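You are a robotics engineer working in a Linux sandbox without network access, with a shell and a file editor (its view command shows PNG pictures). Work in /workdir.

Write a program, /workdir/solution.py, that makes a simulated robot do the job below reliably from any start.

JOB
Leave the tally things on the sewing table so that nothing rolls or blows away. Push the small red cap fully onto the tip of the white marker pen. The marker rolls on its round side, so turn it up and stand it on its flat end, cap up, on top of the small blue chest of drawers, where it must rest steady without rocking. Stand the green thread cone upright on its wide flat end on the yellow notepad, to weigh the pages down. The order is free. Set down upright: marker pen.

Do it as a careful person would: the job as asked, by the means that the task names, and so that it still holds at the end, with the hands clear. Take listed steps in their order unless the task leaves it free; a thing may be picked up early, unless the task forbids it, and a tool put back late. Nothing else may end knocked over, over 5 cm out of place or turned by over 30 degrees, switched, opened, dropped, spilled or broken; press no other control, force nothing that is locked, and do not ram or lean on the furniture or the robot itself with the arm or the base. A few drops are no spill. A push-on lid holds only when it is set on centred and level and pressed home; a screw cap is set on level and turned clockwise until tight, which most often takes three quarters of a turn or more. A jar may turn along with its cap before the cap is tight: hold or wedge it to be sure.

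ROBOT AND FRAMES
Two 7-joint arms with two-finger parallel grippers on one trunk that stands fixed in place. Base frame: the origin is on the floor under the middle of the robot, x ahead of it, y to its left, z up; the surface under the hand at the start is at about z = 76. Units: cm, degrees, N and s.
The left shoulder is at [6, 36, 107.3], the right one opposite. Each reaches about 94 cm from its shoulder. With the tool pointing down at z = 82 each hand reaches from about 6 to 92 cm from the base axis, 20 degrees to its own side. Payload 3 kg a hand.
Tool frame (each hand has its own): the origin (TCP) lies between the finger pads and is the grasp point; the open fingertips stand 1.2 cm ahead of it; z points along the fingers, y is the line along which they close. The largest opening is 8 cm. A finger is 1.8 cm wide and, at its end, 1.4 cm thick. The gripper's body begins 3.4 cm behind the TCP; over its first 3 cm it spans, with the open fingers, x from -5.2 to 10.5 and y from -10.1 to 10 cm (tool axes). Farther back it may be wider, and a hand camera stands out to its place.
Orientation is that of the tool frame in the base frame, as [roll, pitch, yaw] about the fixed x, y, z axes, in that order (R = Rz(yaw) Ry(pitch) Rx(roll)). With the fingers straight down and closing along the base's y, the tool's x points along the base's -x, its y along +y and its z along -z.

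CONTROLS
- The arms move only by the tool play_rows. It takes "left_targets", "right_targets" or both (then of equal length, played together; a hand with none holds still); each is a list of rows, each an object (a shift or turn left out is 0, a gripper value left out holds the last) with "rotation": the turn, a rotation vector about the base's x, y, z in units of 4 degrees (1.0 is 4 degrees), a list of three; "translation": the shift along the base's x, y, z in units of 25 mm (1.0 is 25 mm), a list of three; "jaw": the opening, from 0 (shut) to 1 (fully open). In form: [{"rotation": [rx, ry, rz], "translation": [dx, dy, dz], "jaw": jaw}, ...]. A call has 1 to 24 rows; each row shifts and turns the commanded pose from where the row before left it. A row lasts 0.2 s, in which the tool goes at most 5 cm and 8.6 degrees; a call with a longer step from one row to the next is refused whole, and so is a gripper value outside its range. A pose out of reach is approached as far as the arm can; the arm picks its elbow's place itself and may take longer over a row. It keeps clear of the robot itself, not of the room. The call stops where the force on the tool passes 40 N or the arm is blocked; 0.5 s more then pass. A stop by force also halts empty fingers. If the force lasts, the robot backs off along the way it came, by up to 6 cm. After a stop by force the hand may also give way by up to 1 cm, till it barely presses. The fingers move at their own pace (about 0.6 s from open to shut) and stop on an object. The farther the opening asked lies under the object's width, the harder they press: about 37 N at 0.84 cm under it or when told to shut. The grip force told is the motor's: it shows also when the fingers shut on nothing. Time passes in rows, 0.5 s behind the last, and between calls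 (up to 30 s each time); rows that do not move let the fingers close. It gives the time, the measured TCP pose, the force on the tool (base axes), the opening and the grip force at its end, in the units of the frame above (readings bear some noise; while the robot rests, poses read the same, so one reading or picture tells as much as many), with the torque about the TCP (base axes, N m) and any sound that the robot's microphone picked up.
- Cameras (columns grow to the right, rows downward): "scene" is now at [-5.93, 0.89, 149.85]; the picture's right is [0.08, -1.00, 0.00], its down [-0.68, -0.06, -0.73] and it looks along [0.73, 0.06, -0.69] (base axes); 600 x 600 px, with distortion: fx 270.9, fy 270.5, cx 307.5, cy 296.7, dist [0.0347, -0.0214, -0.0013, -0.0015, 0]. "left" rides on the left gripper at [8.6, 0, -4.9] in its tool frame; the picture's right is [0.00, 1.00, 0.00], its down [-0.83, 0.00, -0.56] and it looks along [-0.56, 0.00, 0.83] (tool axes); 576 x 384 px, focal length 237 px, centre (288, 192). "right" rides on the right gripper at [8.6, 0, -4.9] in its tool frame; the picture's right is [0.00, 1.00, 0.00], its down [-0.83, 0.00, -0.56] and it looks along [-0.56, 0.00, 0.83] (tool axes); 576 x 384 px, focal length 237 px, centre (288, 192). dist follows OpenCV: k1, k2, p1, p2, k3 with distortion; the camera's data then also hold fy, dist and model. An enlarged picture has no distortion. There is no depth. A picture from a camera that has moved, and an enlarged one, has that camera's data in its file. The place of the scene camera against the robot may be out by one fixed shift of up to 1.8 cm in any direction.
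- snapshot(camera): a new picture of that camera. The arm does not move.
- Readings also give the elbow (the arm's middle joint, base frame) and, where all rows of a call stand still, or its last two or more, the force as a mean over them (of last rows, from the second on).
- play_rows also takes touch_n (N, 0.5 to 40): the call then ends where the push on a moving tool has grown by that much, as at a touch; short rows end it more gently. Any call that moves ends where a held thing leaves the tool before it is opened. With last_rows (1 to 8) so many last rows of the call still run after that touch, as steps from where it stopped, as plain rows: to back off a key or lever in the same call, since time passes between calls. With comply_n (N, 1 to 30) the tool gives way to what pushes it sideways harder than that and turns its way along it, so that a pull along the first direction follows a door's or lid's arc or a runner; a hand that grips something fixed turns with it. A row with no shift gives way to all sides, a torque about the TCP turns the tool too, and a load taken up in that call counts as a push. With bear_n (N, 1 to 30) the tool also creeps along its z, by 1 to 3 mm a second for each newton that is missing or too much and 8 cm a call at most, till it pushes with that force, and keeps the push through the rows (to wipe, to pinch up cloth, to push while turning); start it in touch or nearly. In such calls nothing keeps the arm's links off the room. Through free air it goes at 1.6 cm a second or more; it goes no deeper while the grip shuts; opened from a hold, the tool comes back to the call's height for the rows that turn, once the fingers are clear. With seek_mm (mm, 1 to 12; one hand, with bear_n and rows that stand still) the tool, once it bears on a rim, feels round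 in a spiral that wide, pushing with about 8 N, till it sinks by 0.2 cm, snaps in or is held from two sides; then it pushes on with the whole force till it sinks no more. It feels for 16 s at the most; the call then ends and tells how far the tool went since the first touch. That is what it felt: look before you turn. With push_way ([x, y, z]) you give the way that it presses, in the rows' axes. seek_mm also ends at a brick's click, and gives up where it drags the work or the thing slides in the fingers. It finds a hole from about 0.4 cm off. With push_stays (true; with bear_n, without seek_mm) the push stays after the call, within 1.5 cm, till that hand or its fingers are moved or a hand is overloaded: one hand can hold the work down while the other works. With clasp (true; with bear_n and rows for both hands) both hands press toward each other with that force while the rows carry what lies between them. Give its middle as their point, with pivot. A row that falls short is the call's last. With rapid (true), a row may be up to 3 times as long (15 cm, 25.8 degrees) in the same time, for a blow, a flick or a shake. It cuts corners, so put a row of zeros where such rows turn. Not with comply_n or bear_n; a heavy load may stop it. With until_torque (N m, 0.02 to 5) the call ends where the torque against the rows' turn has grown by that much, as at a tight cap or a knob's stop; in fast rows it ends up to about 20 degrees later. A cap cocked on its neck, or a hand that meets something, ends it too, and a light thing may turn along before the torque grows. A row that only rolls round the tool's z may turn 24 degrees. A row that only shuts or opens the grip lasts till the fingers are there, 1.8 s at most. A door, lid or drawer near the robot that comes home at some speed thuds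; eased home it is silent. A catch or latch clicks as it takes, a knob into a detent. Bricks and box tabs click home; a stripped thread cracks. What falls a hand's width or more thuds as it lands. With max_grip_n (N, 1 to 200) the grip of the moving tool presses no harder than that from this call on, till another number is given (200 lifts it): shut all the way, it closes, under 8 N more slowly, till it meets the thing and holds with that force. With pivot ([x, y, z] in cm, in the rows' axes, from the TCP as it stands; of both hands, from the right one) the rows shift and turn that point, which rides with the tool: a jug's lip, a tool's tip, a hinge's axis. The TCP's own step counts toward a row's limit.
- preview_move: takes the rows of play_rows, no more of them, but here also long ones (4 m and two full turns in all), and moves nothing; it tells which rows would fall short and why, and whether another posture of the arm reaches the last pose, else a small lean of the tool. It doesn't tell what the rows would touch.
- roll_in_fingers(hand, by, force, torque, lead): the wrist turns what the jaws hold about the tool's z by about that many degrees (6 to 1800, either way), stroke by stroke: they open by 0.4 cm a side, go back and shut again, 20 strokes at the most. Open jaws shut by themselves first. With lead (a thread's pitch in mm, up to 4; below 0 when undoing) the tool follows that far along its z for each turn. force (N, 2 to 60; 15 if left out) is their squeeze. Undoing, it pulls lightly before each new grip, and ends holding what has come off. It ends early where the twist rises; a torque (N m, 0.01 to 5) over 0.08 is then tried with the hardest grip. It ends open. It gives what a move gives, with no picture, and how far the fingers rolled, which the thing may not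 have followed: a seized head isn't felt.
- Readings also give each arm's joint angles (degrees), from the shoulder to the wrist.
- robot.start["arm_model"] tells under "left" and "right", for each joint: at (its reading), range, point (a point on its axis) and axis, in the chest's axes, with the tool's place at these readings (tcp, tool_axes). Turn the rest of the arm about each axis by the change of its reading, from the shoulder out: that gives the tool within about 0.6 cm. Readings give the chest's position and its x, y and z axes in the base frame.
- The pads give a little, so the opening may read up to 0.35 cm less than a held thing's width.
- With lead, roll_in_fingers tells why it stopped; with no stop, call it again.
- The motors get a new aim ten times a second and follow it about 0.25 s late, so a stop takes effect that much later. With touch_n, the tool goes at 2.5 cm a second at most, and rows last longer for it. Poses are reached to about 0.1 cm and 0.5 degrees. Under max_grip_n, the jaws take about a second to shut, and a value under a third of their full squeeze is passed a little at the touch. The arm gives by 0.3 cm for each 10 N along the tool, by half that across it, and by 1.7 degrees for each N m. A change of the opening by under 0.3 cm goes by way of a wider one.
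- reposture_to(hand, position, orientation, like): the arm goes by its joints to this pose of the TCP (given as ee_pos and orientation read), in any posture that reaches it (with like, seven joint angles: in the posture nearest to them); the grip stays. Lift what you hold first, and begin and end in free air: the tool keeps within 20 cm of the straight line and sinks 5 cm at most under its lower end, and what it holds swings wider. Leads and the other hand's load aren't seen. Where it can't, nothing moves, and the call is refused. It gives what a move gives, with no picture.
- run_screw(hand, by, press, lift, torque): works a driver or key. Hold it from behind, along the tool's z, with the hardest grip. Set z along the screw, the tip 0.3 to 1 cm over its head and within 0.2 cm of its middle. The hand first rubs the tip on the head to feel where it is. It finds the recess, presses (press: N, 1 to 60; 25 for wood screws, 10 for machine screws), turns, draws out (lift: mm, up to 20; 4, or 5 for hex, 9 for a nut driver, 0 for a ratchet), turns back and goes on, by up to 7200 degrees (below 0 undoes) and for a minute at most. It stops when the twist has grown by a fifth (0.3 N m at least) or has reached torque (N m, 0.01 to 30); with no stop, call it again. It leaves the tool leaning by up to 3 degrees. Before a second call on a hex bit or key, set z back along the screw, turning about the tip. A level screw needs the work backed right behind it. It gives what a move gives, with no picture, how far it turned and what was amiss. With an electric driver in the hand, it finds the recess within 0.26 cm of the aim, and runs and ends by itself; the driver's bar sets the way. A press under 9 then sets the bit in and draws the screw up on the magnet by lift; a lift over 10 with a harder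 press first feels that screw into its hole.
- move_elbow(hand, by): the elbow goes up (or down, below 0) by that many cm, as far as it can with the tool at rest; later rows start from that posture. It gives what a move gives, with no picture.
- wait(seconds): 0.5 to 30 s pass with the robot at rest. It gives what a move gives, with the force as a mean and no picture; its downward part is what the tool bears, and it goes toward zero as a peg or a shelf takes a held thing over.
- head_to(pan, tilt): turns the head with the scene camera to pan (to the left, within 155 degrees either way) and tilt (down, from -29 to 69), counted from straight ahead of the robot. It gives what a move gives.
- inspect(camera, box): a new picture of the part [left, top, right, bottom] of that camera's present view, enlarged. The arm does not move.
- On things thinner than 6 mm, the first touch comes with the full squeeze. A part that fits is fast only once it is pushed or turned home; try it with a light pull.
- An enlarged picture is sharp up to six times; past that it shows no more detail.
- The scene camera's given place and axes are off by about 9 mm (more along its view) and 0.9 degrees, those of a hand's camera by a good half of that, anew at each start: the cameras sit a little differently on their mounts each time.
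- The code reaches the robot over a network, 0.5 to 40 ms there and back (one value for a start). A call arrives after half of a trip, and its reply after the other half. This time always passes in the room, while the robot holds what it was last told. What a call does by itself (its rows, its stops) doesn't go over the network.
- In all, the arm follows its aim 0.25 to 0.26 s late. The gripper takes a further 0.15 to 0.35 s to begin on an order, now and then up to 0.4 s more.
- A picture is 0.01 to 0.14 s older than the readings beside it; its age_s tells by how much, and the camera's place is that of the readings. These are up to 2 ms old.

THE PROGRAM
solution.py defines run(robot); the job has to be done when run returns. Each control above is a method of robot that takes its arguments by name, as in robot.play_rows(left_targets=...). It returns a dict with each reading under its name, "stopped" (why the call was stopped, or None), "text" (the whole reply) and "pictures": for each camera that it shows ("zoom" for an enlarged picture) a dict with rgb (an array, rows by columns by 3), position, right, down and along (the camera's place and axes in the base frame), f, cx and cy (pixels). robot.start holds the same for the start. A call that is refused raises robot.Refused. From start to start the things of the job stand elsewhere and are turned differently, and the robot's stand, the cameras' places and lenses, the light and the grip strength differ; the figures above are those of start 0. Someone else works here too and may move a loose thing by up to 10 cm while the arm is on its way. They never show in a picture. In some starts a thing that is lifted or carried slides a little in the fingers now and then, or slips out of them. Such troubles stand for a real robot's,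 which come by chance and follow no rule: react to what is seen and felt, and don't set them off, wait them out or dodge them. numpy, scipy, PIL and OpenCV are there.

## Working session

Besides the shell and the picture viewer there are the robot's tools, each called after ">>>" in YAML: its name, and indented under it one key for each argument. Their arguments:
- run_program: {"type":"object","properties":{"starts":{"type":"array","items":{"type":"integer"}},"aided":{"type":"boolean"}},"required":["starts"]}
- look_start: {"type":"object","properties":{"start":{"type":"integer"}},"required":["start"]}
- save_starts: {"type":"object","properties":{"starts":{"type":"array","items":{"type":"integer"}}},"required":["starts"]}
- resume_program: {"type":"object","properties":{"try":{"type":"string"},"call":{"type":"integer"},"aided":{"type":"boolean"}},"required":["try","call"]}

Start 0 reads:
time: 0.0
left_ee_pos: [54.42, 31.03, 104.29]
left_orientation: [-180.0, 0.0, 179.9]
left_force: [0.0, -0.1, -0.1]
left_wrist_torque: [-0.01, -0.01, -0.02]
left_opening: 7.99
left_grip_force: 0.1
left_joint angles: [2.0, -8.6, 3.7, 132.8, 0.7, 55.7, 5.3]
left_elbow: [9.14, 35.19, 139.92]
right_ee_pos: [57.31, -20.1, 103.07]
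right_orientation: [-180.0, 0.0, -180.0]
right_force: [-0.4, 0.1, -0.2]
right_wrist_torque: [-0.01, 0.0, 0.0]
right_opening: 7.96
right_grip_force: 0.1
right_joint angles: [12.8, 0.7, 4.4, 123.9, -0.1, 55.4, 17.3]
right_elbow: [14.47, -33.46, 138.8]
chest position: [-0.03, -0.02, 107.32]
chest axes: [[1.0, -0.0004, 0.0], [0.0004, 1.0, 0.0], [0.0, 0.0, 1.0]]
head pan, tilt: [4.9, 43.3]
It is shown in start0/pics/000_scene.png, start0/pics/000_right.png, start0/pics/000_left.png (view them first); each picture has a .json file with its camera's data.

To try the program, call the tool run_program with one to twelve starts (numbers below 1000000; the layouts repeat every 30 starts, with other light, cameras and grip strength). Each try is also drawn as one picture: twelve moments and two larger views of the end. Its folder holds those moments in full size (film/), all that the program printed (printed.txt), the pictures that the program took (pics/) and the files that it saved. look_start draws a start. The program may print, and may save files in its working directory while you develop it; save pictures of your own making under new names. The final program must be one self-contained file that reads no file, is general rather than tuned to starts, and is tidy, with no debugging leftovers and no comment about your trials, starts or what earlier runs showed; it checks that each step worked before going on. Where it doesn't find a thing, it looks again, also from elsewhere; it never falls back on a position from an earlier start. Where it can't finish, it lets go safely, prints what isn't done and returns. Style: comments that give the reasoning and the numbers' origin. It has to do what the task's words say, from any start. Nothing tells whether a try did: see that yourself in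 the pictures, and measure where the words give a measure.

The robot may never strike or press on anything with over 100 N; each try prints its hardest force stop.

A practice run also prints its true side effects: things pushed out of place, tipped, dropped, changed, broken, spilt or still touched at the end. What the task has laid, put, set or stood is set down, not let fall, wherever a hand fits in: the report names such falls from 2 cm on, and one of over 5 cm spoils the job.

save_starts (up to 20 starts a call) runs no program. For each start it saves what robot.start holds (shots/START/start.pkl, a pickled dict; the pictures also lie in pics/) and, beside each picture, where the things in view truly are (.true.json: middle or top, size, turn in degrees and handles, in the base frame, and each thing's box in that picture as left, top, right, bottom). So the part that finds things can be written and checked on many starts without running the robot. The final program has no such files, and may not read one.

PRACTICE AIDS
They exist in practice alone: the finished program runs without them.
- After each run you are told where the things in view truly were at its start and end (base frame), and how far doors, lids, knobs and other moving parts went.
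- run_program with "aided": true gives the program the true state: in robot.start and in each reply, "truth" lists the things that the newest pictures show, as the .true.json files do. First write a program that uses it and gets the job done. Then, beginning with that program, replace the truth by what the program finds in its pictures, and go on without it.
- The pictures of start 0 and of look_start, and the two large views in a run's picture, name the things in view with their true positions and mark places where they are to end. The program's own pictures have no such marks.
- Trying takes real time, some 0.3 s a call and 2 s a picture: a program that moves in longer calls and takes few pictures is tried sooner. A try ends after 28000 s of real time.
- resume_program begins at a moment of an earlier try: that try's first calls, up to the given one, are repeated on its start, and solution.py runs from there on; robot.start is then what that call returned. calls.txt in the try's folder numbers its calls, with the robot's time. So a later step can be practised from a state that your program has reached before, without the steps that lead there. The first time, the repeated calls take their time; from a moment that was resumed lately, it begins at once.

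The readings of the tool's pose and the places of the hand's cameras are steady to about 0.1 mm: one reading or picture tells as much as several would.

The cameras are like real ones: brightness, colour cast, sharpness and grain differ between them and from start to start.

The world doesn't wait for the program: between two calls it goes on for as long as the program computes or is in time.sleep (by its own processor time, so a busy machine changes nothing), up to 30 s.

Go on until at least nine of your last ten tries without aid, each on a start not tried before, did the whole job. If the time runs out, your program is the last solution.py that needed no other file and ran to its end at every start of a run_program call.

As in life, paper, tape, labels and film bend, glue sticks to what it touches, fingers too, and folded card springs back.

```bash
cd /workdir; ls -laR . | head -60; cat start0/pics/*.json; nproc; python3 -c "import cv2, scipy, numpy; print(cv2.__version__, scipy.__version__, numpy.__version__)"
```

```text
.:
total 16
drwxr-xr-x  4 agent agent 4096 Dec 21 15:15 .
drwxr-xr-x 22 root  root  4096 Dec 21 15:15 ..
drwxr-xr-x  2 agent agent 4096 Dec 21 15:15 pics
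drwxr-xr-x  3 agent agent 4096 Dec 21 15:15 start0

./pics:
total 8
drwxr-xr-x 2 agent agent 4096 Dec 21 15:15 .
drwxr-xr-x 4 agent agent 4096 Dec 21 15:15 ..

./start0:
total 12
drwxr-xr-x 3 agent agent 4096 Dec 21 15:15 .
drwxr-xr-x 4 agent agent 4096 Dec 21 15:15 ..
drwxr-xr-x 2 agent agent 4096 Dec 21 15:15 pics

./start0/pics:
total 1000
drwxr-xr-x 2 agent agent   4096 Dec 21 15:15 .
drwxr-xr-x 3 agent agent   4096 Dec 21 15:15 ..
-rw-r--r-- 1 agent agent    193 Jan  1  1970 000_left.json
-rw-r--r-- 1 agent agent 277668 Jan  1  1970 000_left.png
-rw-r--r-- 1 agent agent    192 Jan  1  1970 000_right.json
-rw-r--r-- 1 agent agent 285993 Jan  1  1970 000_right.png
-rw-r--r-- 1 agent agent    274 Jan  1  1970 000_scene.json
-rw-r--r-- 1 agent agent 434645 Jan  1  1970 000_scene.png
{"position": [45.77, 30.99, 109.21], "right": [0.0002, 1.0, 0.0004], "down": [0.8259, -0.0003, 0.5637], "along": [0.5637, 0.0003, -0.8259], "f": 236.8, "cx": 288.0, "cy": 192.0, "age_s": 0.054}{"position": [48.64, -20.16, 107.99], "right": [-0.0002, 1.0, 0.0006], "down": [0.8259, -0.0, 0.5637], "along": [0.5637, 0.0006, -0.8259], "f": 236.8, "cx": 288.0, "cy": 192.0, "age_s": 0.052}{"position": [-5.93, 0.89, 149.85], "right": [0.0846, -0.9964, 0.0], "down": [-0.6827, -0.058, -0.7284], "along": [0.7257, 0.0616, -0.6852], "f": 270.9, "cx": 307.5, "cy": 296.7, "fy": 270.5, "dist": [0.0347, -0.0214, -0.0013, -0.0015, 0], "model": "radial", "age_s": 0.054}2
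4.12.0 1.16.1 2.3.5
```

View /workdir/start0/pics/000_scene.png

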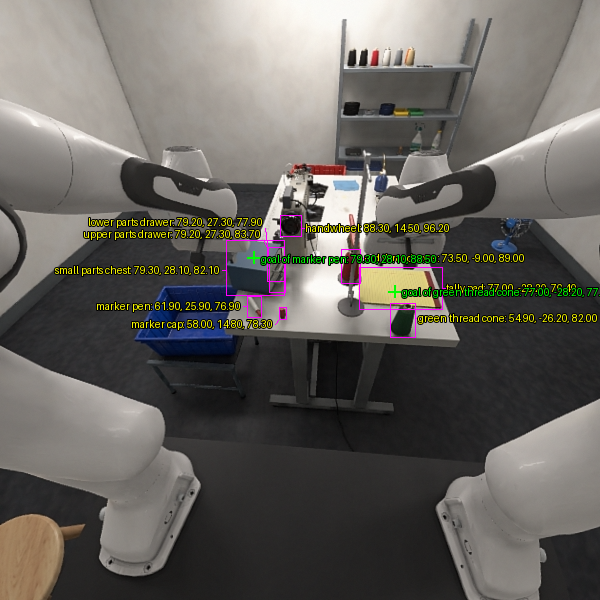

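View /workdir/start0/pics/000_right.png

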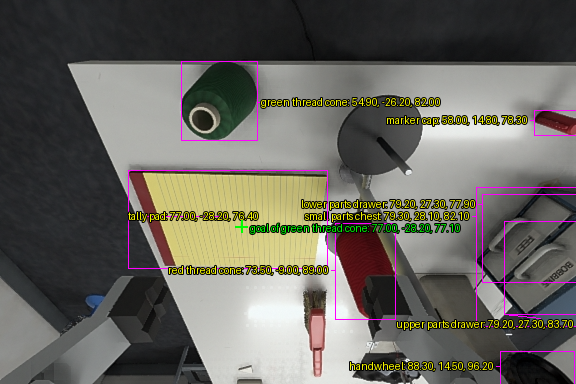

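View /workdir/start0/pics/000_left.png

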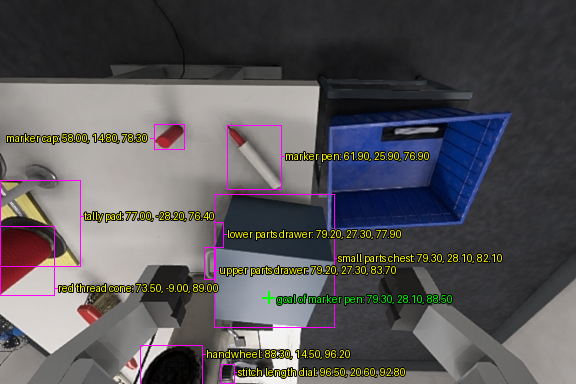

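>>> save_starts:
  starts: [0,1,2,3,4,5,6,7,8,9,10,11,12,13,14,15,16,17,18,19]

```text
shots/0: start.pkl, pics/000_scene.true.json, pics/000_right.true.json, pics/000_left.true.json
shots/1: start.pkl, pics/000_scene.true.json, pics/000_right.true.json, pics/000_left.true.json
shots/2: start.pkl, pics/000_scene.true.json, pics/000_right.true.json, pics/000_left.true.json
shots/3: start.pkl, pics/000_scene.true.json, pics/000_right.true.json, pics/000_left.true.json
shots/4: start.pkl, pics/000_scene.true.json, pics/000_right.true.json, pics/000_left.true.json
shots/5: start.pkl, pics/000_scene.true.json, pics/000_right.true.json, pics/000_left.true.json
shots/6: start.pkl, pics/000_scene.true.json, pics/000_right.true.json, pics/000_left.true.json
shots/7: start.pkl, pics/000_scene.true.json, pics/000_right.true.json, pics/000_left.true.json
shots/8: start.pkl, pics/000_scene.true.json, pics/000_right.true.json, pics/000_left.true.json
shots/9: start.pkl, pics/000_scene.true.json, pics/000_right.true.json, pics/000_left.true.json
shots/10: start.pkl, pics/000_scene.true.json, pics/000_right.true.json, pics/000_left.true.json
shots/11: start.pkl, pics/000_scene.true.json, pics/000_right.true.json, pics/000_left.true.json
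shots/12: start.pkl, pics/000_scene.true.json, pics/000_right.true.json, pics/000_left.true.json
shots/13: start.pkl, pics/000_scene.true.json, pics/000_right.true.json, pics/000_left.true.json
shots/14: start.pkl, pics/000_scene.true.json, pics/000_right.true.json, pics/000_left.true.json
shots/15: start.pkl, pics/000_scene.true.json, pics/000_right.true.json, pics/000_left.true.json
shots/16: start.pkl, pics/000_scene.true.json, pics/000_right.true.json, pics/000_left.true.json
shots/17: start.pkl, pics/000_scene.true.json, pics/000_right.true.json, pics/000_left.true.json
shots/18: start.pkl, pics/000_scene.true.json, pics/000_right.true.json, pics/000_left.true.json
shots/19: start.pkl, pics/000_scene.true.json, pics/000_right.true.json, pics/000_left.true.json
```

>>> save_starts:
  starts: [20,21,22,23,24,25,26,27,28,29,30,31,32,33,34,35,36,37,38,39]

```text
shots/20: start.pkl, pics/000_scene.true.json, pics/000_right.true.json, pics/000_left.true.json
shots/21: start.pkl, pics/000_scene.true.json, pics/000_right.true.json, pics/000_left.true.json
shots/22: start.pkl, pics/000_scene.true.json, pics/000_right.true.json, pics/000_left.true.json
shots/23: start.pkl, pics/000_scene.true.json, pics/000_right.true.json, pics/000_left.true.json
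shots/24: start.pkl, pics/000_scene.true.json, pics/000_right.true.json, pics/000_left.true.json
shots/25: start.pkl, pics/000_scene.true.json, pics/000_right.true.json, pics/000_left.true.json
shots/26: start.pkl, pics/000_scene.true.json, pics/000_right.true.json, pics/000_left.true.json
shots/27: start.pkl, pics/000_scene.true.json, pics/000_right.true.json, pics/000_left.true.json
shots/28: start.pkl, pics/000_scene.true.json, pics/000_right.true.json, pics/000_left.true.json
shots/29: start.pkl, pics/000_scene.true.json, pics/000_right.true.json, pics/000_left.true.json
shots/30: start.pkl, pics/000_scene.true.json, pics/000_right.true.json, pics/000_left.true.json
shots/31: start.pkl, pics/000_scene.true.json, pics/000_right.true.json, pics/000_left.true.json
shots/32: start.pkl, pics/000_scene.true.json, pics/000_right.true.json, pics/000_left.true.json
shots/33: start.pkl, pics/000_scene.true.json, pics/000_right.true.json, pics/000_left.true.json
shots/34: start.pkl, pics/000_scene.true.json, pics/000_right.true.json, pics/000_left.true.json
shots/35: start.pkl, pics/000_scene.true.json, pics/000_right.true.json, pics/000_left.true.json
shots/36: start.pkl, pics/000_scene.true.json, pics/000_right.true.json, pics/000_left.true.json
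shots/37: start.pkl, pics/000_scene.true.json, pics/000_right.true.json, pics/000_left.true.json
shots/38: start.pkl, pics/000_scene.true.json, pics/000_right.true.json, pics/000_left.true.json
shots/39: start.pkl, pics/000_scene.true.json, pics/000_right.true.json, pics/000_left.true.json
```

```bash
cd /workdir; ls shots/0 shots/0/pics; cat shots/0/pics/000_scene.true.json; echo; cat shots/0/pics/000_left.true.json; python3 -c "
import pickle
d=pickle.load(open('shots/0/start.pkl','rb'))
for k,v in d.items():
    if k=='pictures':
        for kk,vv in v.items(): print(kk,{a:(b if a!='rgb' else b.shape) for a,b in vv.items()})
    else: print(repr(k),repr(v))
"
```

```text
shots/0:
pics
start.pkl

shots/0/pics:
000_left.json
000_left.png
000_left.true.json
000_right.json
000_right.png
000_right.true.json
000_scene.json
000_scene.png
000_scene.true.json
{"time_s": 0.0, "things": [{"name": "marker pen", "centre": [61.9, 25.9, 76.9], "size": [1.8, 1.8, 12.2], "yaw": 124.0, "tilt": 90, "foot_top_z": [75.6, 78.1], "box": [247, 296, 261, 317]}, {"name": "small parts chest", "centre": [79.3, 28.1, 82.1], "size": [16.0, 18.0, 12.2], "yaw": -99.0, "tilt": 0, "foot_top_z": [76.0, 88.2], "box": [226, 240, 284, 295]}, {"name": "green thread cone", "centre": [54.9, -26.2, 82.0], "size": [6.8, 6.8, 12.0], "yaw": -90.0, "tilt": 0, "foot_top_z": [76.0, 88.0], "box": [390, 303, 415, 337]}, {"name": "tally pad", "centre": [77.0, -28.2, 76.4], "size": [21.0, 29.7, 0.8], "yaw": 179.0, "tilt": 0, "foot_top_z": [76.0, 76.8], "box": [359, 267, 442, 309]}, {"name": "red thread cone", "centre": [73.5, -9.0, 89.0], "size": [6.8, 6.8, 12.0], "yaw": 180.0, "tilt": 0, "foot_top_z": [83.0, 95.0], "box": [341, 249, 360, 283]}, {"name": "marker cap", "centre": [58.0, 14.8, 78.3], "size": [1.8, 2.2,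 4.7], "yaw": 180.0, "tilt": 0, "foot_top_z": [76.0, 80.7], "box": [279, 307, 286, 319]}, {"name": "upper parts drawer", "centre": [79.2, 27.3, 83.7], "handles": [[77.6, 17.9, 83.8]], "moves": "slides", "axis": [-0.16, -0.99, 0.0], "now": 0.0, "shut_open": [0.0, 11.0], "box": [267, 247, 284, 281]}, {"name": "lower parts drawer", "centre": [79.2, 27.3, 77.9], "handles": [[77.6, 17.9, 78.0]], "moves": "slides", "axis": [-0.16, -0.99, 0.0], "now": 0.0, "shut_open": [0.0, 11.0], "box": [269, 259, 285, 292]}, {"name": "handwheel", "centre": [88.3, 14.5, 96.2], "handles": [[87.8, 14.5, 96.2]], "moves": "turns", "axis": [-1.0, 0.0, 0.0], "pivot": [88.0, 14.5, 96.2], "now": 0.0, "shut_open": [0.0, 360.0], "box": [280, 215, 301, 236]}, {"name": "stitch length dial", "centre": [96.5, 20.6, 92.8], "handles": [[96.5, 20.7, 92.8]], "moves": "turns", "axis": [0.0, -1.0, 0.0], "pivot": [96.5, 20.7, 92.8], "now": -15.0, "shut_open": [-105.0, 105.0]}]}
{"time_s": 0.0, "things": [{"name": "marker pen", "centre": [61.9, 25.9, 76.9], "size": [1.8, 1.8, 12.2], "yaw": 124.0, "tilt": 90, "foot_top_z": [75.6, 78.1], "box": [227, 125, 281, 189]}, {"name": "small parts chest", "centre": [79.3, 28.1, 82.1], "size": [16.0, 18.0, 12.2], "yaw": -99.0, "tilt": 0, "foot_top_z": [76.0, 88.2], "box": [214, 194, 334, 327]}, {"name": "green thread cone", "centre": [54.9, -26.2, 82.0], "size": [6.8, 6.8, 12.0], "yaw": -90.0, "tilt": 0, "foot_top_z": [76.0, 88.0]}, {"name": "tally pad", "centre": [77.0, -28.2, 76.4], "size": [21.0, 29.7, 0.8], "yaw": 179.0, "tilt": 0, "foot_top_z": [76.0, 76.8], "box": [0, 180, 80, 266]}, {"name": "red thread cone", "centre": [73.5, -9.0, 89.0], "size": [6.8, 6.8, 12.0], "yaw": 180.0, "tilt": 0, "foot_top_z": [83.0, 95.0], "box": [0, 226, 54, 295]}, {"name": "marker cap", "centre":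 [58.0, 14.8, 78.3], "size": [1.8, 2.2, 4.7], "yaw": 180.0, "tilt": 0, "foot_top_z": [76.0, 80.7], "box": [154, 124, 184, 149]}, {"name": "upper parts drawer", "centre": [79.2, 27.3, 83.7], "handles": [[77.6, 17.9, 83.8]], "moves": "slides", "axis": [-0.16, -0.99, 0.0], "now": 0.0, "shut_open": [0.0, 11.0], "box": [204, 247, 215, 279]}, {"name": "lower parts drawer", "centre": [79.2, 27.3, 77.9], "handles": [[77.6, 17.9, 78.0]], "moves": "slides", "axis": [-0.16, -0.99, 0.0], "now": 0.0, "shut_open": [0.0, 11.0], "box": [214, 222, 223, 247]}, {"name": "handwheel", "centre": [88.3, 14.5, 96.2], "handles": [[87.8, 14.5, 96.2]], "moves": "turns", "axis": [-1.0, 0.0, 0.0], "pivot": [88.0, 14.5, 96.2], "now": 0.0, "shut_open": [0.0, 360.0], "box": [140, 345, 202, 384]}, {"name": "stitch length dial", "centre": [96.5, 20.6, 92.8], "handles": [[96.5, 20.7, 92.8]], "moves": "turns", "axis": [0.0, -1.0, 0.0], "pivot": [96.5, 20.7, 92.8], "now": -15.0, "shut_open": [-105.0, 105.0], "box": [221, 364, 234, 383]}]}'stopped' None
'text' 'time: 0.0\nleft_ee_pos: [54.42, 31.03, 104.29]\nleft_orientation: [-180.0, 0.0, 179.9]\nleft_force: [0.0, -0.1, -0.1]\nleft_wrist_torque: [-0.01, -0.01, -0.02]\nleft_opening: 7.99\nleft_grip_force: 0.1\nleft_joint angles: [2.0, -8.6, 3.7, 132.8, 0.7, 55.7, 5.3]\nleft_elbow: [9.14, 35.19, 139.92]\nright_ee_pos: [57.31, -20.1, 103.07]\nright_orientation: [-180.0, 0.0, -180.0]\nright_force: [-0.4, 0.1, -0.2]\nright_wrist_torque: [-0.01, 0.0, 0.0]\nright_opening: 7.96\nright_grip_force: 0.1\nright_joint angles: [12.8, 0.7, 4.4, 123.9, -0.1, 55.4, 17.3]\nright_elbow: [14.47, -33.46, 138.8]\nchest position: [-0.03, -0.02, 107.32]\nchest axes: [[1.0, -0.0004, 0.0], [0.0004, 1.0, 0.0], [0.0, 0.0, 1.0]]\nhead pan, tilt: [4.9, 43.3]'
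'time' 0.0
'left_ee_pos' [54.42, 31.03, 104.29]
'left_orientation' [-180.0, 0.0, 179.9]
'left_force' [0.0, -0.1, -0.1]
'left_wrist_torque' [-0.01, -0.01, -0.02]
'left_opening' 7.99
'left_grip_force' 0.1
'left_joint angles' [2.0, -8.6, 3.7, 132.8, 0.7, 55.7, 5.3]
'left_elbow' [9.14, 35.19, 139.92]
'right_ee_pos' [57.31, -20.1, 103.07]
'right_orientation' [-180.0, 0.0, -180.0]
'right_force' [-0.4, 0.1, -0.2]
'right_wrist_torque' [-0.01, 0.0, 0.0]
'right_opening' 7.96
'right_grip_force' 0.1
'right_joint angles' [12.8, 0.7, 4.4, 123.9, -0.1, 55.4, 17.3]
'right_elbow' [14.47, -33.46, 138.8]
'chest position' [-0.03, -0.02, 107.32]
'chest axes' [[1.0, -0.0004, 0.0], [0.0004, 1.0, 0.0], [0.0, 0.0, 1.0]]
'head pan, tilt' [4.9, 43.3]
scene {'position': array([ -5.93,   0.89, 149.85]), 'right': array([ 0.0846, -0.9964,  0.    ]), 'down': array([-0.6827, -0.058 , -0.7284]), 'along': array([ 0.7257,  0.0616, -0.6852]), 'f': 270.9, 'cx': 307.5, 'cy': 296.7, 'fy': 270.5, 'dist': array([ 0.0347, -0.0214, -0.0013, -0.0015,  0.    ]), 'model': 'radial', 'age_s': 0.054, 'rgb': (600, 600, 3)}
right {'position': array([ 48.64, -20.16, 107.99]), 'right': array([-2.e-04,  1.e+00,  6.e-04]), 'down': array([ 0.8259, -0.    ,  0.5637]), 'along': array([ 5.637e-01,  6.000e-04, -8.259e-01]), 'f': 236.8, 'cx': 288.0, 'cy': 192.0, 'age_s': 0.052, 'rgb': (384, 576, 3)}
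left {'position': array([ 45.77,  30.99, 109.21]), 'right': array([2.e-04, 1.e+00, 4.e-04]), 'down': array([ 8.259e-01, -3.000e-04,  5.637e-01]), 'along': array([ 5.637e-01,  3.000e-04, -8.259e-01]), 'f': 236.8, 'cx': 288.0, 'cy': 192.0, 'age_s': 0.054, 'rgb': (384, 576, 3)}
'arm_model' {'left': {'at': [2.0, -8.55, 3.74, 132.79, 0.67, 55.75, 5.29], 'range': [[-164.0, 164.0], [-99.0, 99.0], [-164.0, 164.0], [6.0, 174.0], [-164.0, 164.0], [-33.0, 179.0], [-209.0, 119.0]], 'point': [[6.0, 36.0, 0.0], [6.0, 36.0, 0.0], [1.3, 36.16, 31.25], [9.42, 35.34, 32.47], [45.64, 31.88, 17.68], [45.64, 31.88, 17.68], [54.4, 31.06, 6.98]], 'axis': [[0.0, 0.0, -1.0], [0.0348, 0.9994, 0.0], [0.1486, -0.0052, -0.9889], [0.0992, 0.995, 0.0097], [-0.823, 0.0765, 0.5629], [0.0926, 0.9957, 0.0], [0.0, 0.0, 1.0]], 'slides': [False, False, False, False, False, False, False], 'tcp': [54.4, 31.06, -3.02], 'tool_axes': [[-1.0, 0.0005, 0.0], [0.0005, 1.0, 0.0], [0.0, 0.0, -1.0]]}, 'right': {'at': [12.85, 0.72, 4.39, 123.91, -0.07, 55.36, 17.29], 'range': [[-164.0, 164.0], [-99.0, 99.0], [-164.0, 164.0], [6.0, 174.0], [-164.0, 164.0], [-33.0, 179.0], [-209.0, 119.0]], 'point': [[6.0, -36.0, 0.0], [6.0, -36.0, 0.0], [6.39, -35.91, 31.6], [14.27, -33.47, 31.49], [48.92, -22.7, 16.46], [48.92, -22.7, 16.46], [57.33, -20.09, 5.76]], 'axis': [[0.0, 0.0, 1.0], [-0.2223, 0.975, 0.0], [0.0123, 0.0028, 0.9999], [-0.2963, 0.9551, 0.001], [0.7857, 0.2443, -0.5683], [-0.297, 0.9549, -0.0001], [0.0001, 0.0, -1.0]], 'slides': [False, False, False, False, False, False, False], 'tcp': [57.33, -20.09, -4.24], 'tool_axes': [[-1.0, 0.0003, -0.0001], [0.0003, 1.0, 0.0], [0.0001, 0.0, -1.0]]}}
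```

```bash
cd /workdir; cat > tab.py <<'E'
import json,pickle
for s in range(40):
    th={}
    for c in ['scene','left','right']:
        for t in json.load(open(f'shots/{s}/pics/000_{c}.true.json'))['things']:
            th[t['name']]=t
    d=pickle.load(open(f'shots/{s}/start.pkl','rb'))
    print(s,'L',d['left_ee_pos'],'R',d['right_ee_pos'],d['head pan, tilt'], d['chest position'])
    print('   ',' | '.join(f"{n.split()[-1] if 'cone' not in n else n[:5]} {th[n]['centre']} {th[n]['size']} y{th[n]['yaw']:.0f} t{th[n]['tilt']}" for n in ['marker pen','marker cap','small parts chest','green thread cone','tally pad','red thread cone'] if n in th))
E
python3 tab.py
```

```text
0 L [54.42, 31.03, 104.29] R [57.31, -20.1, 103.07] [4.9, 43.3] [-0.03, -0.02, 107.32]
    pen [61.9, 25.9, 76.9] [1.8, 1.8, 12.2] y124 t90 | cap [58.0, 14.8, 78.3] [1.8, 2.2, 4.7] y180 t0 | chest [79.3, 28.1, 82.1] [16.0, 18.0, 12.2] y-99 t0 | green [54.9, -26.2, 82.0] [6.8, 6.8, 12.0] y-90 t0 | pad [77.0, -28.2, 76.4] [21.0, 29.7, 0.8] y179 t0 | red t [73.5, -9.0, 89.0] [6.8, 6.8, 12.0] y180 t0
1 L [60.07, 33.16, 103.03] R [60.63, -29.08, 111.6] [8.1, 48.1] [0.01, -0.01, 107.29]
    pen [61.9, 30.9, 76.9] [1.8, 1.8, 12.2] y124 t90 | cap [58.0, 19.8, 78.3] [1.8, 2.2, 4.7] y180 t0 | chest [78.5, 12.6, 82.1] [16.0, 18.0, 12.2] y126 t0 | green [55.0, -27.3, 82.0] [6.8, 6.8, 12.0] y-87 t0 | pad [81.7, -22.1, 76.4] [21.0, 29.7, 0.8] y-177 t0 | red t [73.5, -4.0, 89.0] [6.8, 6.8, 12.0] y180 t0
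2 L [50.79, 18.26, 111.28] R [56.32, -35.96, 103.3] [-13.3, 47.7] [0.01, 0.01, 107.32]
    pen [66.9, 25.9, 76.9] [1.8, 1.8, 12.2] y124 t90 | cap [63.0, 14.8, 78.3] [1.8, 2.2, 4.7] y180 t0 | chest [83.1, 5.2, 82.1] [16.0, 18.0, 12.2] y-179 t0 | green [62.7, -40.8, 82.0] [6.8, 6.8, 12.0] y-163 t0 | pad [94.3, -33.2, 76.4] [21.0, 29.7, 0.8] y-175 t0 | red t [78.5, -9.0, 89.0] [6.8, 6.8, 12.0] y180 t0
3 L [47.03, 27.79, 107.12] R [59.61, -18.24, 112.54] [6.7, 50.5] [0.0, 0.02, 107.3]
    pen [61.9, 35.9, 76.9] [1.8, 1.8, 12.2] y124 t90 | cap [58.0, 24.8, 78.3] [1.8, 2.2, 4.7] y180 t0 | chest [79.4, 24.6, 82.1] [16.0, 18.0, 12.2] y80 t0 | green [59.2, -25.9, 82.0] [6.8, 6.8, 12.0] y170 t0 | pad [78.5, -18.4, 76.4] [21.0, 29.7, 0.8] y13 t0 | red t [73.5, 1.0, 89.0] [6.8, 6.8, 12.0] y180 t0
4 L [56.27, 28.17, 105.17] R [53.34, -20.76, 104.14] [2.9, 42.8] [0.01, -0.0, 107.31]
    pen [61.8, 30.9, 76.9] [1.8, 1.8, 12.2] y124 t90 | cap [58.0, 19.8, 78.3] [1.8, 2.2, 4.7] y-180 t0 | chest [81.9, 20.8, 82.1] [16.0, 18.0, 12.2] y-95 t0 | green [56.0, -16.7, 82.0] [6.8, 6.8, 12.0] y17 t0 | pad [75.3, -28.9, 76.4] [21.0, 29.7, 0.8] y5 t0 | red t [73.5, -4.0, 89.0] [6.8, 6.8, 12.0] y-180 t0
5 L [55.67, 18.66, 103.61] R [53.12, -25.59, 104.48] [-2.6, 50.9] [-0.02, 0.01, 107.29]
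    pen [61.8, 25.9, 76.9] [1.8, 1.8, 12.2] y124 t90 | cap [58.0, 14.8, 78.3] [1.8, 2.2, 4.7] y-180 t0 | chest [70.5, 8.1, 82.1] [16.0, 18.0, 12.2] y-1 t0 | green [60.0, -22.6, 82.0] [6.8, 6.8, 12.0] y-90 t0 | pad [85.7, -32.7, 76.4] [21.0, 29.7, 0.8] y71 t0 | red t [73.5, -9.0, 89.0] [6.8, 6.8, 12.0] y-180 t0
6 L [49.46, 23.07, 106.93] R [61.55, -24.96, 106.54] [-9.1, 42.5] [-0.01, 0.0, 107.31]
    pen [66.9, 25.9, 76.9] [1.8, 1.8, 12.2] y124 t90 | cap [63.0, 14.8, 78.3] [1.8, 2.2, 4.7] y180 t0 | chest [82.9, 10.3, 82.1] [16.0, 18.0, 12.2] y5 t0 | green [62.8, -33.6, 82.0] [6.8, 6.8, 12.0] y-168 t0 | pad [86.7, -31.6, 76.4] [21.0, 29.7, 0.8] y180 t0 | red t [78.5, -9.0, 89.0] [6.8, 6.8, 12.0] y180 t0
7 L [61.25, 24.18, 113.25] R [60.46, -28.63, 104.28] [-2.2, 38.9] [-0.02, -0.01, 107.31]
    pen [61.8, 25.9, 76.9] [1.8, 1.8, 12.2] y124 t90 | cap [58.0, 14.8, 78.3] [1.8, 2.2, 4.7] y-180 t0 | chest [80.4, 26.8, 82.1] [16.0, 18.0, 12.2] y-19 t0 | green [55.3, -21.8, 82.0] [6.8, 6.8, 12.0] y-85 t0 | pad [77.4, -36.1, 76.4] [21.0, 29.7, 0.8] y98 t0 | red t [73.5, -9.0, 89.0] [6.8, 6.8, 12.0] y-180 t0
8 L [51.7, 24.88, 110.03] R [57.55, -14.27, 102.77] [-4.2, 48.1] [0.0, 0.01, 107.31]
    pen [61.9, 30.9, 76.9] [1.8, 1.8, 12.2] y124 t90 | cap [58.0, 19.8, 78.3] [1.8, 2.2, 4.7] y180 t0 | chest [75.6, 13.1, 82.1] [16.0, 18.0, 12.2] y-67 t0 | green [58.7, -22.5, 82.0] [6.8, 6.8, 12.0] y165 t0 | pad [78.3, -21.9, 76.4] [21.0, 29.7, 0.8] y174 t0 | red t [73.5, -4.0, 89.0] [6.8, 6.8, 12.0] y180 t0
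9 L [50.7, 20.63, 112.92] R [48.98, -21.41, 104.99] [-3.6, 45.8] [-0.0, 0.01, 107.3]
    pen [66.9, 30.9, 76.9] [1.8, 1.8, 12.2] y124 t90 | cap [63.0, 19.8, 78.3] [1.8, 2.2, 4.7] y180 t0 | chest [85.0, 15.0, 82.1] [16.0, 18.0, 12.2] y-16 t0 | green [63.2, -25.9, 82.0] [6.8, 6.8, 12.0] y117 t0 | pad [84.0, -24.2, 76.4] [21.0, 29.7, 0.8] y16 t0 | red t [78.5, -4.0, 89.0] [6.8, 6.8, 12.0] y180 t0
10 L [49.05, 23.96, 111.98] R [56.54, -24.84, 106.92] [5.6, 43.5] [0.01, -0.01, 107.3]
    pen [66.9, 30.9, 76.9] [1.8, 1.8, 12.2] y124 t90 | cap [63.0, 19.8, 78.3] [1.8, 2.2, 4.7] y180 t0 | chest [83.9, 12.3, 82.1] [16.0, 18.0, 12.2] y8 t0 | green [60.7, -22.1, 82.0] [6.8, 6.8, 12.0] y121 t0 | pad [91.4, -25.0, 76.4] [21.0, 29.7, 0.8] y-81 t0 | red t [78.5, -4.0, 89.0] [6.8, 6.8, 12.0] y180 t0
11 L [56.52, 28.84, 104.52] R [49.48, -19.04, 111.58] [-0.1, 49.9] [-0.01, -0.01, 107.31]
    pen [61.9, 35.9, 76.9] [1.8, 1.8, 12.2] y124 t90 | cap [58.0, 24.8, 78.3] [1.8, 2.2, 4.7] y180 t0 | chest [74.0, 19.0, 82.1] [16.0, 18.0, 12.2] y180 t0 | green [55.8, -31.6, 82.0] [6.8, 6.8, 12.0] y-108 t0 | pad [86.9, -19.5, 76.4] [21.0, 29.7, 0.8] y-79 t0 | red t [73.5, 1.0, 89.0] [6.8, 6.8, 12.0] y180 t0
12 L [58.28, 35.29, 106.97] R [51.74, -17.74, 111.68] [-1.7, 50.3] [-0.02, -0.0, 107.31]
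    pen [61.9, 35.9, 76.9] [1.8, 1.8, 12.2] y124 t90 | cap [58.0, 24.8, 78.3] [1.8, 2.2, 4.7] y180 t0 | chest [80.6, 34.7, 82.1] [16.0, 18.0, 12.2] y1 t0 | green [57.7, -20.4, 82.0] [6.8, 6.8, 12.0] y144 t0 | pad [76.0, -22.6, 76.4] [21.0, 29.7, 0.8] y-4 t0 | red t [73.5, 1.0, 89.0] [6.8, 6.8, 12.0] y180 t0
13 L [56.7, 29.62, 106.3] R [57.66, -25.02, 112.46] [0.3, 45.5] [-0.0, -0.0, 107.31]
    pen [61.9, 30.9, 76.9] [1.8, 1.8, 12.2] y124 t90 | cap [58.0, 19.8, 78.3] [1.8, 2.2, 4.7] y180 t0 | chest [76.8, 14.5, 82.1] [16.0, 18.0, 12.2] y175 t0 | green [56.8, -30.4, 82.0] [6.8, 6.8, 12.0] y118 t0 | pad [81.9, -23.2, 76.4] [21.0, 29.7, 0.8] y7 t0 | red t [73.5, -4.0, 89.0] [6.8, 6.8, 12.0] y180 t0
14 L [6.88, 77.97, 107.84] R [69.43, -36.0, 107.86] [34.4, 36.5] [-0.0, -0.0, 107.3]
    pen [18.3, 69.1, 76.9] [1.8, 1.8, 12.2] y169 t90 | cap [23.5, 58.6, 78.3] [1.8, 2.2, 4.7] y-135 t0 | chest [38.7, 61.9, 82.1] [16.0, 18.0, 12.2] y-128 t0 | green [58.3, 23.3, 82.0] [6.8, 6.8, 12.0] y-122 t0 | pad [76.5, 42.9, 76.4] [21.0, 29.7, 0.8] y-21 t0
15 L [50.28, 28.4, 102.64] R [56.16, -19.03, 108.51] [0.1, 45.0] [0.01, -0.02, 107.3]
    pen [66.9, 35.9, 76.9] [1.8, 1.8, 12.2] y124 t90 | cap [63.0, 24.8, 78.3] [1.8, 2.2, 4.7] y180 t0 | chest [86.1, 26.6, 82.1] [16.0, 18.0, 12.2] y-106 t0 | green [62.0, -15.0, 82.0] [6.8, 6.8, 12.0] y180 t0 | pad [81.4, -15.7, 76.4] [21.0, 29.7, 0.8] y162 t0 | red t [78.5, 1.0, 89.0] [6.8, 6.8, 12.0] y180 t0
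16 L [63.04, 26.28, 109.38] R [61.29, -21.31, 107.26] [-5.4, 33.8] [0.02, -0.01, 107.3]
    pen [66.8, 30.9, 76.9] [1.8, 1.8, 12.2] y124 t90 | cap [63.0, 19.8, 78.3] [1.8, 2.2, 4.7] y-180 t0 | chest [87.2, 23.1, 82.1] [16.0, 18.0, 12.2] y168 t0 | green [63.6, -31.5, 82.0] [6.8, 6.8, 12.0] y-135 t0 | pad [84.1, -18.6, 76.4] [21.0, 29.7, 0.8] y13 t0 | red t [78.5, -4.0, 89.0] [6.8, 6.8, 12.0] y-180 t0
17 L [54.35, 21.79, 107.83] R [53.95, -19.32, 111.64] [-2.9, 37.9] [0.01, 0.01, 107.31]
    pen [61.9, 30.9, 76.9] [1.8, 1.8, 12.2] y124 t90 | cap [58.0, 19.8, 78.3] [1.8, 2.2, 4.7] y180 t0 | chest [76.6, 11.4, 82.1] [16.0, 18.0, 12.2] y-14 t0 | green [70.6, -32.1, 82.0] [6.8, 6.8, 12.0] y46 t0 | pad [92.9, -29.4, 76.4] [21.0, 29.7, 0.8] y-93 t0 | red t [73.5, -4.0, 89.0] [6.8, 6.8, 12.0] y180 t0
18 L [57.95, 30.19, 105.02] R [48.21, -22.71, 109.0] [-3.8, 35.3] [0.0, 0.0, 107.31]
    pen [61.9, 30.9, 76.9] [1.8, 1.8, 12.2] y124 t90 | cap [58.0, 19.8, 78.3] [1.8, 2.2, 4.7] y180 t0 | chest [81.8, 18.2, 82.1] [16.0, 18.0, 12.2] y-87 t0 | green [59.0, -28.0, 82.0] [6.8, 6.8, 12.0] y91 t0 | pad [79.0, -21.3, 76.4] [21.0, 29.7, 0.8] y1 t0 | red t [73.5, -4.0, 89.0] [6.8, 6.8, 12.0] y180 t0
19 L [46.75, 23.91, 106.21] R [45.4, -24.16, 104.41] [-12.0, 32.3] [0.01, 0.01, 107.31]
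    pen [61.8, 25.9, 76.9] [1.8, 1.8, 12.2] y124 t90 | cap [58.0, 14.8, 78.3] [1.8, 2.2, 4.7] y-180 t0 | chest [71.9, 7.6, 82.1] [16.0, 18.0, 12.2] y-105 t0 | green [56.6, -20.9, 82.0] [6.8, 6.8, 12.0] y-180 t0 | pad [78.5, -31.8, 76.4] [21.0, 29.7, 0.8] y-160 t0 | red t [73.5, -9.0, 89.0] [6.8, 6.8, 12.0] y-180 t0
20 L [48.84, 32.6, 112.47] R [59.36, -16.73, 111.41] [1.4, 44.9] [-0.01, 0.0, 107.3]
    pen [61.9, 35.9, 76.9] [1.8, 1.8, 12.2] y124 t90 | cap [58.0, 24.8, 78.3] [1.8, 2.2, 4.7] y180 t0 | chest [79.1, 14.9, 82.1] [16.0, 18.0, 12.2] y84 t0 | green [56.1, -12.8, 82.0] [6.8, 6.8, 12.0] y-30 t0 | pad [92.0, -22.2, 76.4] [21.0, 29.7, 0.8] y-85 t0 | red t [73.5, 1.0, 89.0] [6.8, 6.8, 12.0] y180 t0
21 L [54.66, 17.85, 103.37] R [47.89, -24.66, 106.9] [-5.6, 42.8] [-0.01, -0.0, 107.29]
    pen [61.9, 30.9, 76.9] [1.8, 1.8, 12.2] y124 t90 | cap [58.0, 19.8, 78.3] [1.8, 2.2, 4.7] y180 t0 | chest [79.3, 12.4, 82.1] [16.0, 18.0, 12.2] y120 t0 | green [59.4, -34.6, 82.0] [6.8, 6.8, 12.0] y-171 t0 | pad [81.4, -25.8, 76.4] [21.0, 29.7, 0.8] y-86 t0 | red t [73.5, -4.0, 89.0] [6.8, 6.8, 12.0] y180 t0
22 L [59.74, 30.89, 102.95] R [57.45, -20.04, 109.88] [6.6, 53.9] [0.0, -0.0, 107.3]
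    pen [61.9, 30.9, 76.9] [1.8, 1.8, 12.2] y124 t90 | cap [58.0, 19.8, 78.3] [1.8, 2.2, 4.7] y180 t0 | chest [71.1, 12.9, 82.1] [16.0, 18.0, 12.2] y165 t0 | green [57.4, -26.6, 82.0] [6.8, 6.8, 12.0] y175 t0 | pad [96.3, -30.5, 76.4] [21.0, 29.7, 0.8] y89 t0 | red t [73.5, -4.0, 89.0] [6.8, 6.8, 12.0] y180 t0
23 L [54.6, 15.63, 106.82] R [53.39, -30.29, 111.05] [-4.2, 32.7] [-0.01, -0.0, 107.31]
    pen [66.8, 25.9, 76.9] [1.8, 1.8, 12.2] y124 t90 | cap [63.0, 14.8, 78.3] [1.8, 2.2, 4.7] y-180 t0 | chest [82.0, 7.5, 82.1] [16.0, 18.0, 12.2] y-53 t0 | green [64.0, -31.4, 82.0] [6.8, 6.8, 12.0] y23 t0 | pad [85.9, -34.0, 76.4] [21.0, 29.7, 0.8] y87 t0 | red t [78.5, -9.0, 89.0] [6.8, 6.8, 12.0] y-180 t0
24 L [61.84, 25.96, 106.86] R [62.32, -21.9, 108.03] [-2.9, 40.7] [-0.01, 0.0, 107.29]
    pen [61.9, 30.9, 76.9] [1.8, 1.8, 12.2] y124 t90 | cap [58.0, 19.8, 78.3] [1.8, 2.2, 4.7] y180 t0 | chest [81.3, 24.4, 82.1] [16.0, 18.0, 12.2] y153 t0 | green [57.0, -34.8, 82.0] [6.8, 6.8, 12.0] y-105 t0 | pad [77.0, -24.8, 76.4] [21.0, 29.7, 0.8] y-16 t0 | red t [73.5, -4.0, 89.0] [6.8, 6.8, 12.0] y180 t0
25 L [48.85, 22.93, 110.74] R [52.68, -21.6, 107.62] [0.5, 44.0] [0.01, 0.01, 107.29]
    pen [66.8, 30.9, 76.9] [1.8, 1.8, 12.2] y124 t90 | cap [63.0, 19.8, 78.3] [1.8, 2.2, 4.7] y-180 t0 | chest [85.1, 29.2, 82.1] [16.0, 18.0, 12.2] y-170 t0 | green [62.2, -28.8, 82.0] [6.8, 6.8, 12.0] y-103 t0 | pad [83.0, -26.0, 76.4] [21.0, 29.7, 0.8] y-90 t0 | red t [78.5, -4.0, 89.0] [6.8, 6.8, 12.0] y-180 t0
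26 L [57.3, 33.09, 108.59] R [63.56, -20.19, 104.05] [2.6, 49.5] [-0.01, 0.01, 107.27]
    pen [66.8, 35.9, 76.9] [1.8, 1.8, 12.2] y124 t90 | cap [63.0, 24.8, 78.3] [1.8, 2.2, 4.7] y-180 t0 | chest [83.5, 15.7, 82.1] [16.0, 18.0, 12.2] y98 t0 | green [61.6, -9.2, 82.0] [6.8, 6.8, 12.0] y38 t0 | pad [82.2, -23.4, 76.4] [21.0, 29.7, 0.8] y-174 t0 | red t [78.5, 1.0, 89.0] [6.8, 6.8, 12.0] y-180 t0
27 L [54.03, 36.95, 112.63] R [62.8, -20.41, 103.8] [4.4, 32.3] [0.01, 0.01, 107.31]
    pen [61.9, 30.9, 76.9] [1.8, 1.8, 12.2] y124 t90 | cap [58.0, 19.8, 78.3] [1.8, 2.2, 4.7] y180 t0 | chest [78.4, 25.6, 82.1] [16.0, 18.0, 12.2] y-90 t0 | green [62.3, -14.0, 82.0] [6.8, 6.8, 12.0] y-26 t0 | pad [79.9, -20.4, 76.4] [21.0, 29.7, 0.8] y3 t0 | red t [73.5, -4.0, 89.0] [6.8, 6.8, 12.0] y180 t0
28 L [45.68, 25.32, 112.7] R [50.95, -20.23, 108.36] [-5.5, 55.5] [-0.01, 0.0, 107.3]
    pen [61.9, 30.9, 76.9] [1.8, 1.8, 12.2] y124 t90 | cap [58.0, 19.8, 78.3] [1.8, 2.2, 4.7] y180 t0 | chest [77.3, 14.7, 82.1] [16.0, 18.0, 12.2] y-88 t0 | green [55.8, -32.6, 82.0] [6.8, 6.8, 12.0] y-38 t0 | pad [73.4, -26.1, 76.4] [21.0, 29.7, 0.8] y-176 t0 | red t [73.5, -4.0, 89.0] [6.8, 6.8, 12.0] y180 t0
29 L [52.91, 17.31, 103.61] R [56.8, -20.83, 106.1] [-9.2, 42.4] [-0.0, 0.01, 107.3]
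    pen [61.9, 25.9, 76.9] [1.8, 1.8, 12.2] y124 t90 | cap [58.0, 14.8, 78.3] [1.8, 2.2, 4.7] y180 t0 | chest [80.5, 18.0, 82.1] [16.0, 18.0, 12.2] y-85 t0 | green [57.0, -36.2, 82.0] [6.8, 6.8, 12.0] y29 t0 | pad [89.4, -31.9, 76.4] [21.0, 29.7, 0.8] y-6 t0 | red t [73.5, -9.0, 89.0] [6.8, 6.8, 12.0] y180 t0
30 L [48.4, 25.17, 111.41] R [55.92, -18.08, 111.41] [-2.5, 37.5] [-0.01, 0.0, 107.31]
    pen [61.9, 25.9, 76.9] [1.8, 1.8, 12.2] y124 t90 | cap [58.0, 14.8, 78.3] [1.8, 2.2, 4.7] y180 t0 | chest [79.3, 28.1, 82.1] [16.0, 18.0, 12.2] y-99 t0 | green [54.9, -26.2, 82.0] [6.8, 6.8, 12.0] y-90 t0 | pad [77.0, -28.2, 76.4] [21.0, 29.7, 0.8] y179 t0 | red t [73.5, -9.0, 89.0] [6.8, 6.8, 12.0] y180 t0
31 L [55.74, 31.56, 107.92] R [52.21, -19.56, 110.5] [-7.8, 37.0] [0.0, 0.0, 107.31]
    pen [61.9, 30.9, 76.9] [1.8, 1.8, 12.2] y124 t90 | cap [58.0, 19.8, 78.3] [1.8, 2.2, 4.7] y180 t0 | chest [78.5, 12.6, 82.1] [16.0, 18.0, 12.2] y126 t0 | green [55.0, -27.3, 82.0] [6.8, 6.8, 12.0] y-87 t0 | pad [81.7, -22.1, 76.4] [21.0, 29.7, 0.8] y-177 t0 | red t [73.5, -4.0, 89.0] [6.8, 6.8, 12.0] y180 t0
32 L [49.31, 20.72, 109.31] R [50.71, -30.29, 108.78] [-2.3, 43.7] [0.01, -0.02, 107.31]
    pen [66.9, 25.9, 76.9] [1.8, 1.8, 12.2] y124 t90 | cap [63.0, 14.8, 78.3] [1.8, 2.2, 4.7] y180 t0 | chest [83.1, 5.2, 82.1] [16.0, 18.0, 12.2] y-179 t0 | green [62.7, -40.8, 82.0] [6.8, 6.8, 12.0] y-163 t0 | pad [94.3, -33.2, 76.4] [21.0, 29.7, 0.8] y-175 t0 | red t [78.5, -9.0, 89.0] [6.8, 6.8, 12.0] y180 t0
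33 L [59.05, 33.68, 107.78] R [57.1, -15.49, 109.31] [2.0, 51.7] [0.01, -0.01, 107.29]
    pen [61.8, 35.9, 76.9] [1.8, 1.8, 12.2] y124 t90 | cap [58.0, 24.8, 78.3] [1.8, 2.2, 4.7] y-180 t0 | chest [79.4, 24.6, 82.1] [16.0, 18.0, 12.2] y81 t0 | green [59.2, -25.9, 82.0] [6.8, 6.8, 12.0] y170 t0 | pad [78.5, -18.4, 76.4] [21.0, 29.7, 0.8] y13 t0 | red t [73.5, 1.0, 89.0] [6.8, 6.8, 12.0] y-180 t0
34 L [60.57, 24.47, 106.4] R [58.25, -14.83, 111.62] [-2.6, 38.8] [-0.0, 0.0, 107.32]
    pen [61.9, 30.9, 76.9] [1.8, 1.8, 12.2] y124 t90 | cap [58.0, 19.8, 78.3] [1.8, 2.2, 4.7] y180 t0 | chest [81.9, 20.8, 82.1] [16.0, 18.0, 12.2] y-96 t0 | green [56.0, -16.7, 82.0] [6.8, 6.8, 12.0] y17 t0 | pad [75.3, -28.9, 76.4] [21.0, 29.7, 0.8] y5 t0 | red t [73.5, -4.0, 89.0] [6.8, 6.8, 12.0] y180 t0
35 L [53.64, 19.13, 111.78] R [62.05, -21.11, 112.98] [-0.8, 44.4] [-0.02, -0.0, 107.29]
    pen [61.9, 25.9, 76.9] [1.8, 1.8, 12.2] y124 t90 | cap [58.0, 14.8, 78.3] [1.8, 2.2, 4.7] y180 t0 | chest [70.5, 8.1, 82.1] [16.0, 18.0, 12.2] y-1 t0 | green [60.0, -22.6, 82.0] [6.8, 6.8, 12.0] y-90 t0 | pad [85.7, -32.7, 76.4] [21.0, 29.7, 0.8] y71 t0 | red t [73.5, -9.0, 89.0] [6.8, 6.8, 12.0] y180 t0
36 L [55.45, 27.21, 107.0] R [50.62, -29.98, 107.78] [-3.7, 52.1] [0.0, -0.03, 107.3]
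    pen [66.9, 25.9, 76.9] [1.8, 1.8, 12.2] y124 t90 | cap [63.0, 14.8, 78.3] [1.8, 2.2, 4.7] y180 t0 | chest [82.9, 10.3, 82.1] [16.0, 18.0, 12.2] y5 t0 | green [62.8, -33.6, 82.0] [6.8, 6.8, 12.0] y-168 t0 | pad [86.7, -31.6, 76.4] [21.0, 29.7, 0.8] y180 t0 | red t [78.5, -9.0, 89.0] [6.8, 6.8, 12.0] y180 t0
37 L [48.51, 24.38, 105.08] R [49.41, -16.63, 103.15] [2.9, 42.7] [-0.0, 0.01, 107.29]
    pen [61.8, 25.9, 76.9] [1.8, 1.8, 12.2] y124 t90 | cap [58.0, 14.8, 78.3] [1.8, 2.2, 4.7] y-180 t0 | chest [80.4, 26.8, 82.1] [16.0, 18.0, 12.2] y-19 t0 | green [55.3, -21.8, 82.0] [6.8, 6.8, 12.0] y-85 t0 | pad [77.4, -36.1, 76.4] [21.0, 29.7, 0.8] y98 t0 | red t [73.5, -9.0, 89.0] [6.8, 6.8, 12.0] y-180 t0
38 L [63.54, 25.13, 109.69] R [67.37, -16.88, 107.56] [-7.5, 46.3] [0.02, -0.01, 107.3]
    pen [61.9, 30.9, 76.9] [1.8, 1.8, 12.2] y124 t90 | cap [58.0, 19.8, 78.3] [1.8, 2.2, 4.7] y180 t0 | chest [75.6, 13.1, 82.1] [16.0, 18.0, 12.2] y-67 t0 | green [58.7, -22.5, 82.0] [6.8, 6.8, 12.0] y165 t0 | pad [78.3, -21.9, 76.4] [21.0, 29.7, 0.8] y174 t0 | red t [73.5, -4.0, 89.0] [6.8, 6.8, 12.0] y180 t0
39 L [65.15, 24.71, 109.75] R [55.84, -24.65, 104.77] [-7.8, 36.5] [-0.01, 0.03, 107.32]
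    pen [66.9, 30.9, 76.9] [1.8, 1.8, 12.2] y124 t90 | cap [63.0, 19.8, 78.3] [1.8, 2.2, 4.7] y180 t0 | chest [85.0, 15.0, 82.1] [16.0, 18.0, 12.2] y-16 t0 | green [63.2, -25.9, 82.0] [6.8, 6.8, 12.0] y117 t0 | pad [84.0, -24.2, 76.4] [21.0, 29.7, 0.8] y16 t0 | red t [78.5, -4.0, 89.0] [6.8, 6.8, 12.0] y180 t0
```

```bash
cd /workdir; cat > mont.py <<'E'
import sys,pickle,numpy as np,cv2
def mont(ims,cols):
    h,w=ims[0].shape[:2]
    rows=(len(ims)+cols-1)//cols
    M=np.zeros((rows*h,cols*w,3),np.uint8)
    for i,im in enumerate(ims):
        M[i//cols*h:(i//cols+1)*h,i%cols*w:(i%cols+1)*w]=cv2.resize(im,(w,h))
    return M
if __name__=='__main__':
  for k in range(2):
    ims=[]
    for s in range(15*k,15*k+15):
        d=pickle.load(open(f'shots/{s}/start.pkl','rb'))
        im=d['pictures']['scene']['rgb'][160:400,130:490,::-1].copy()
        im=cv2.resize(im,None,fx=1.6,fy=1.6,interpolation=cv2.INTER_CUBIC)
        cv2.putText(im,str(s),(5,20),0,0.7,(0,255,255),2)
        ims.append(im)
    cv2.imwrite(f'pics/m{k}.png',mont(ims,3))
E
python3 mont.py
```

```text
(no output)
```

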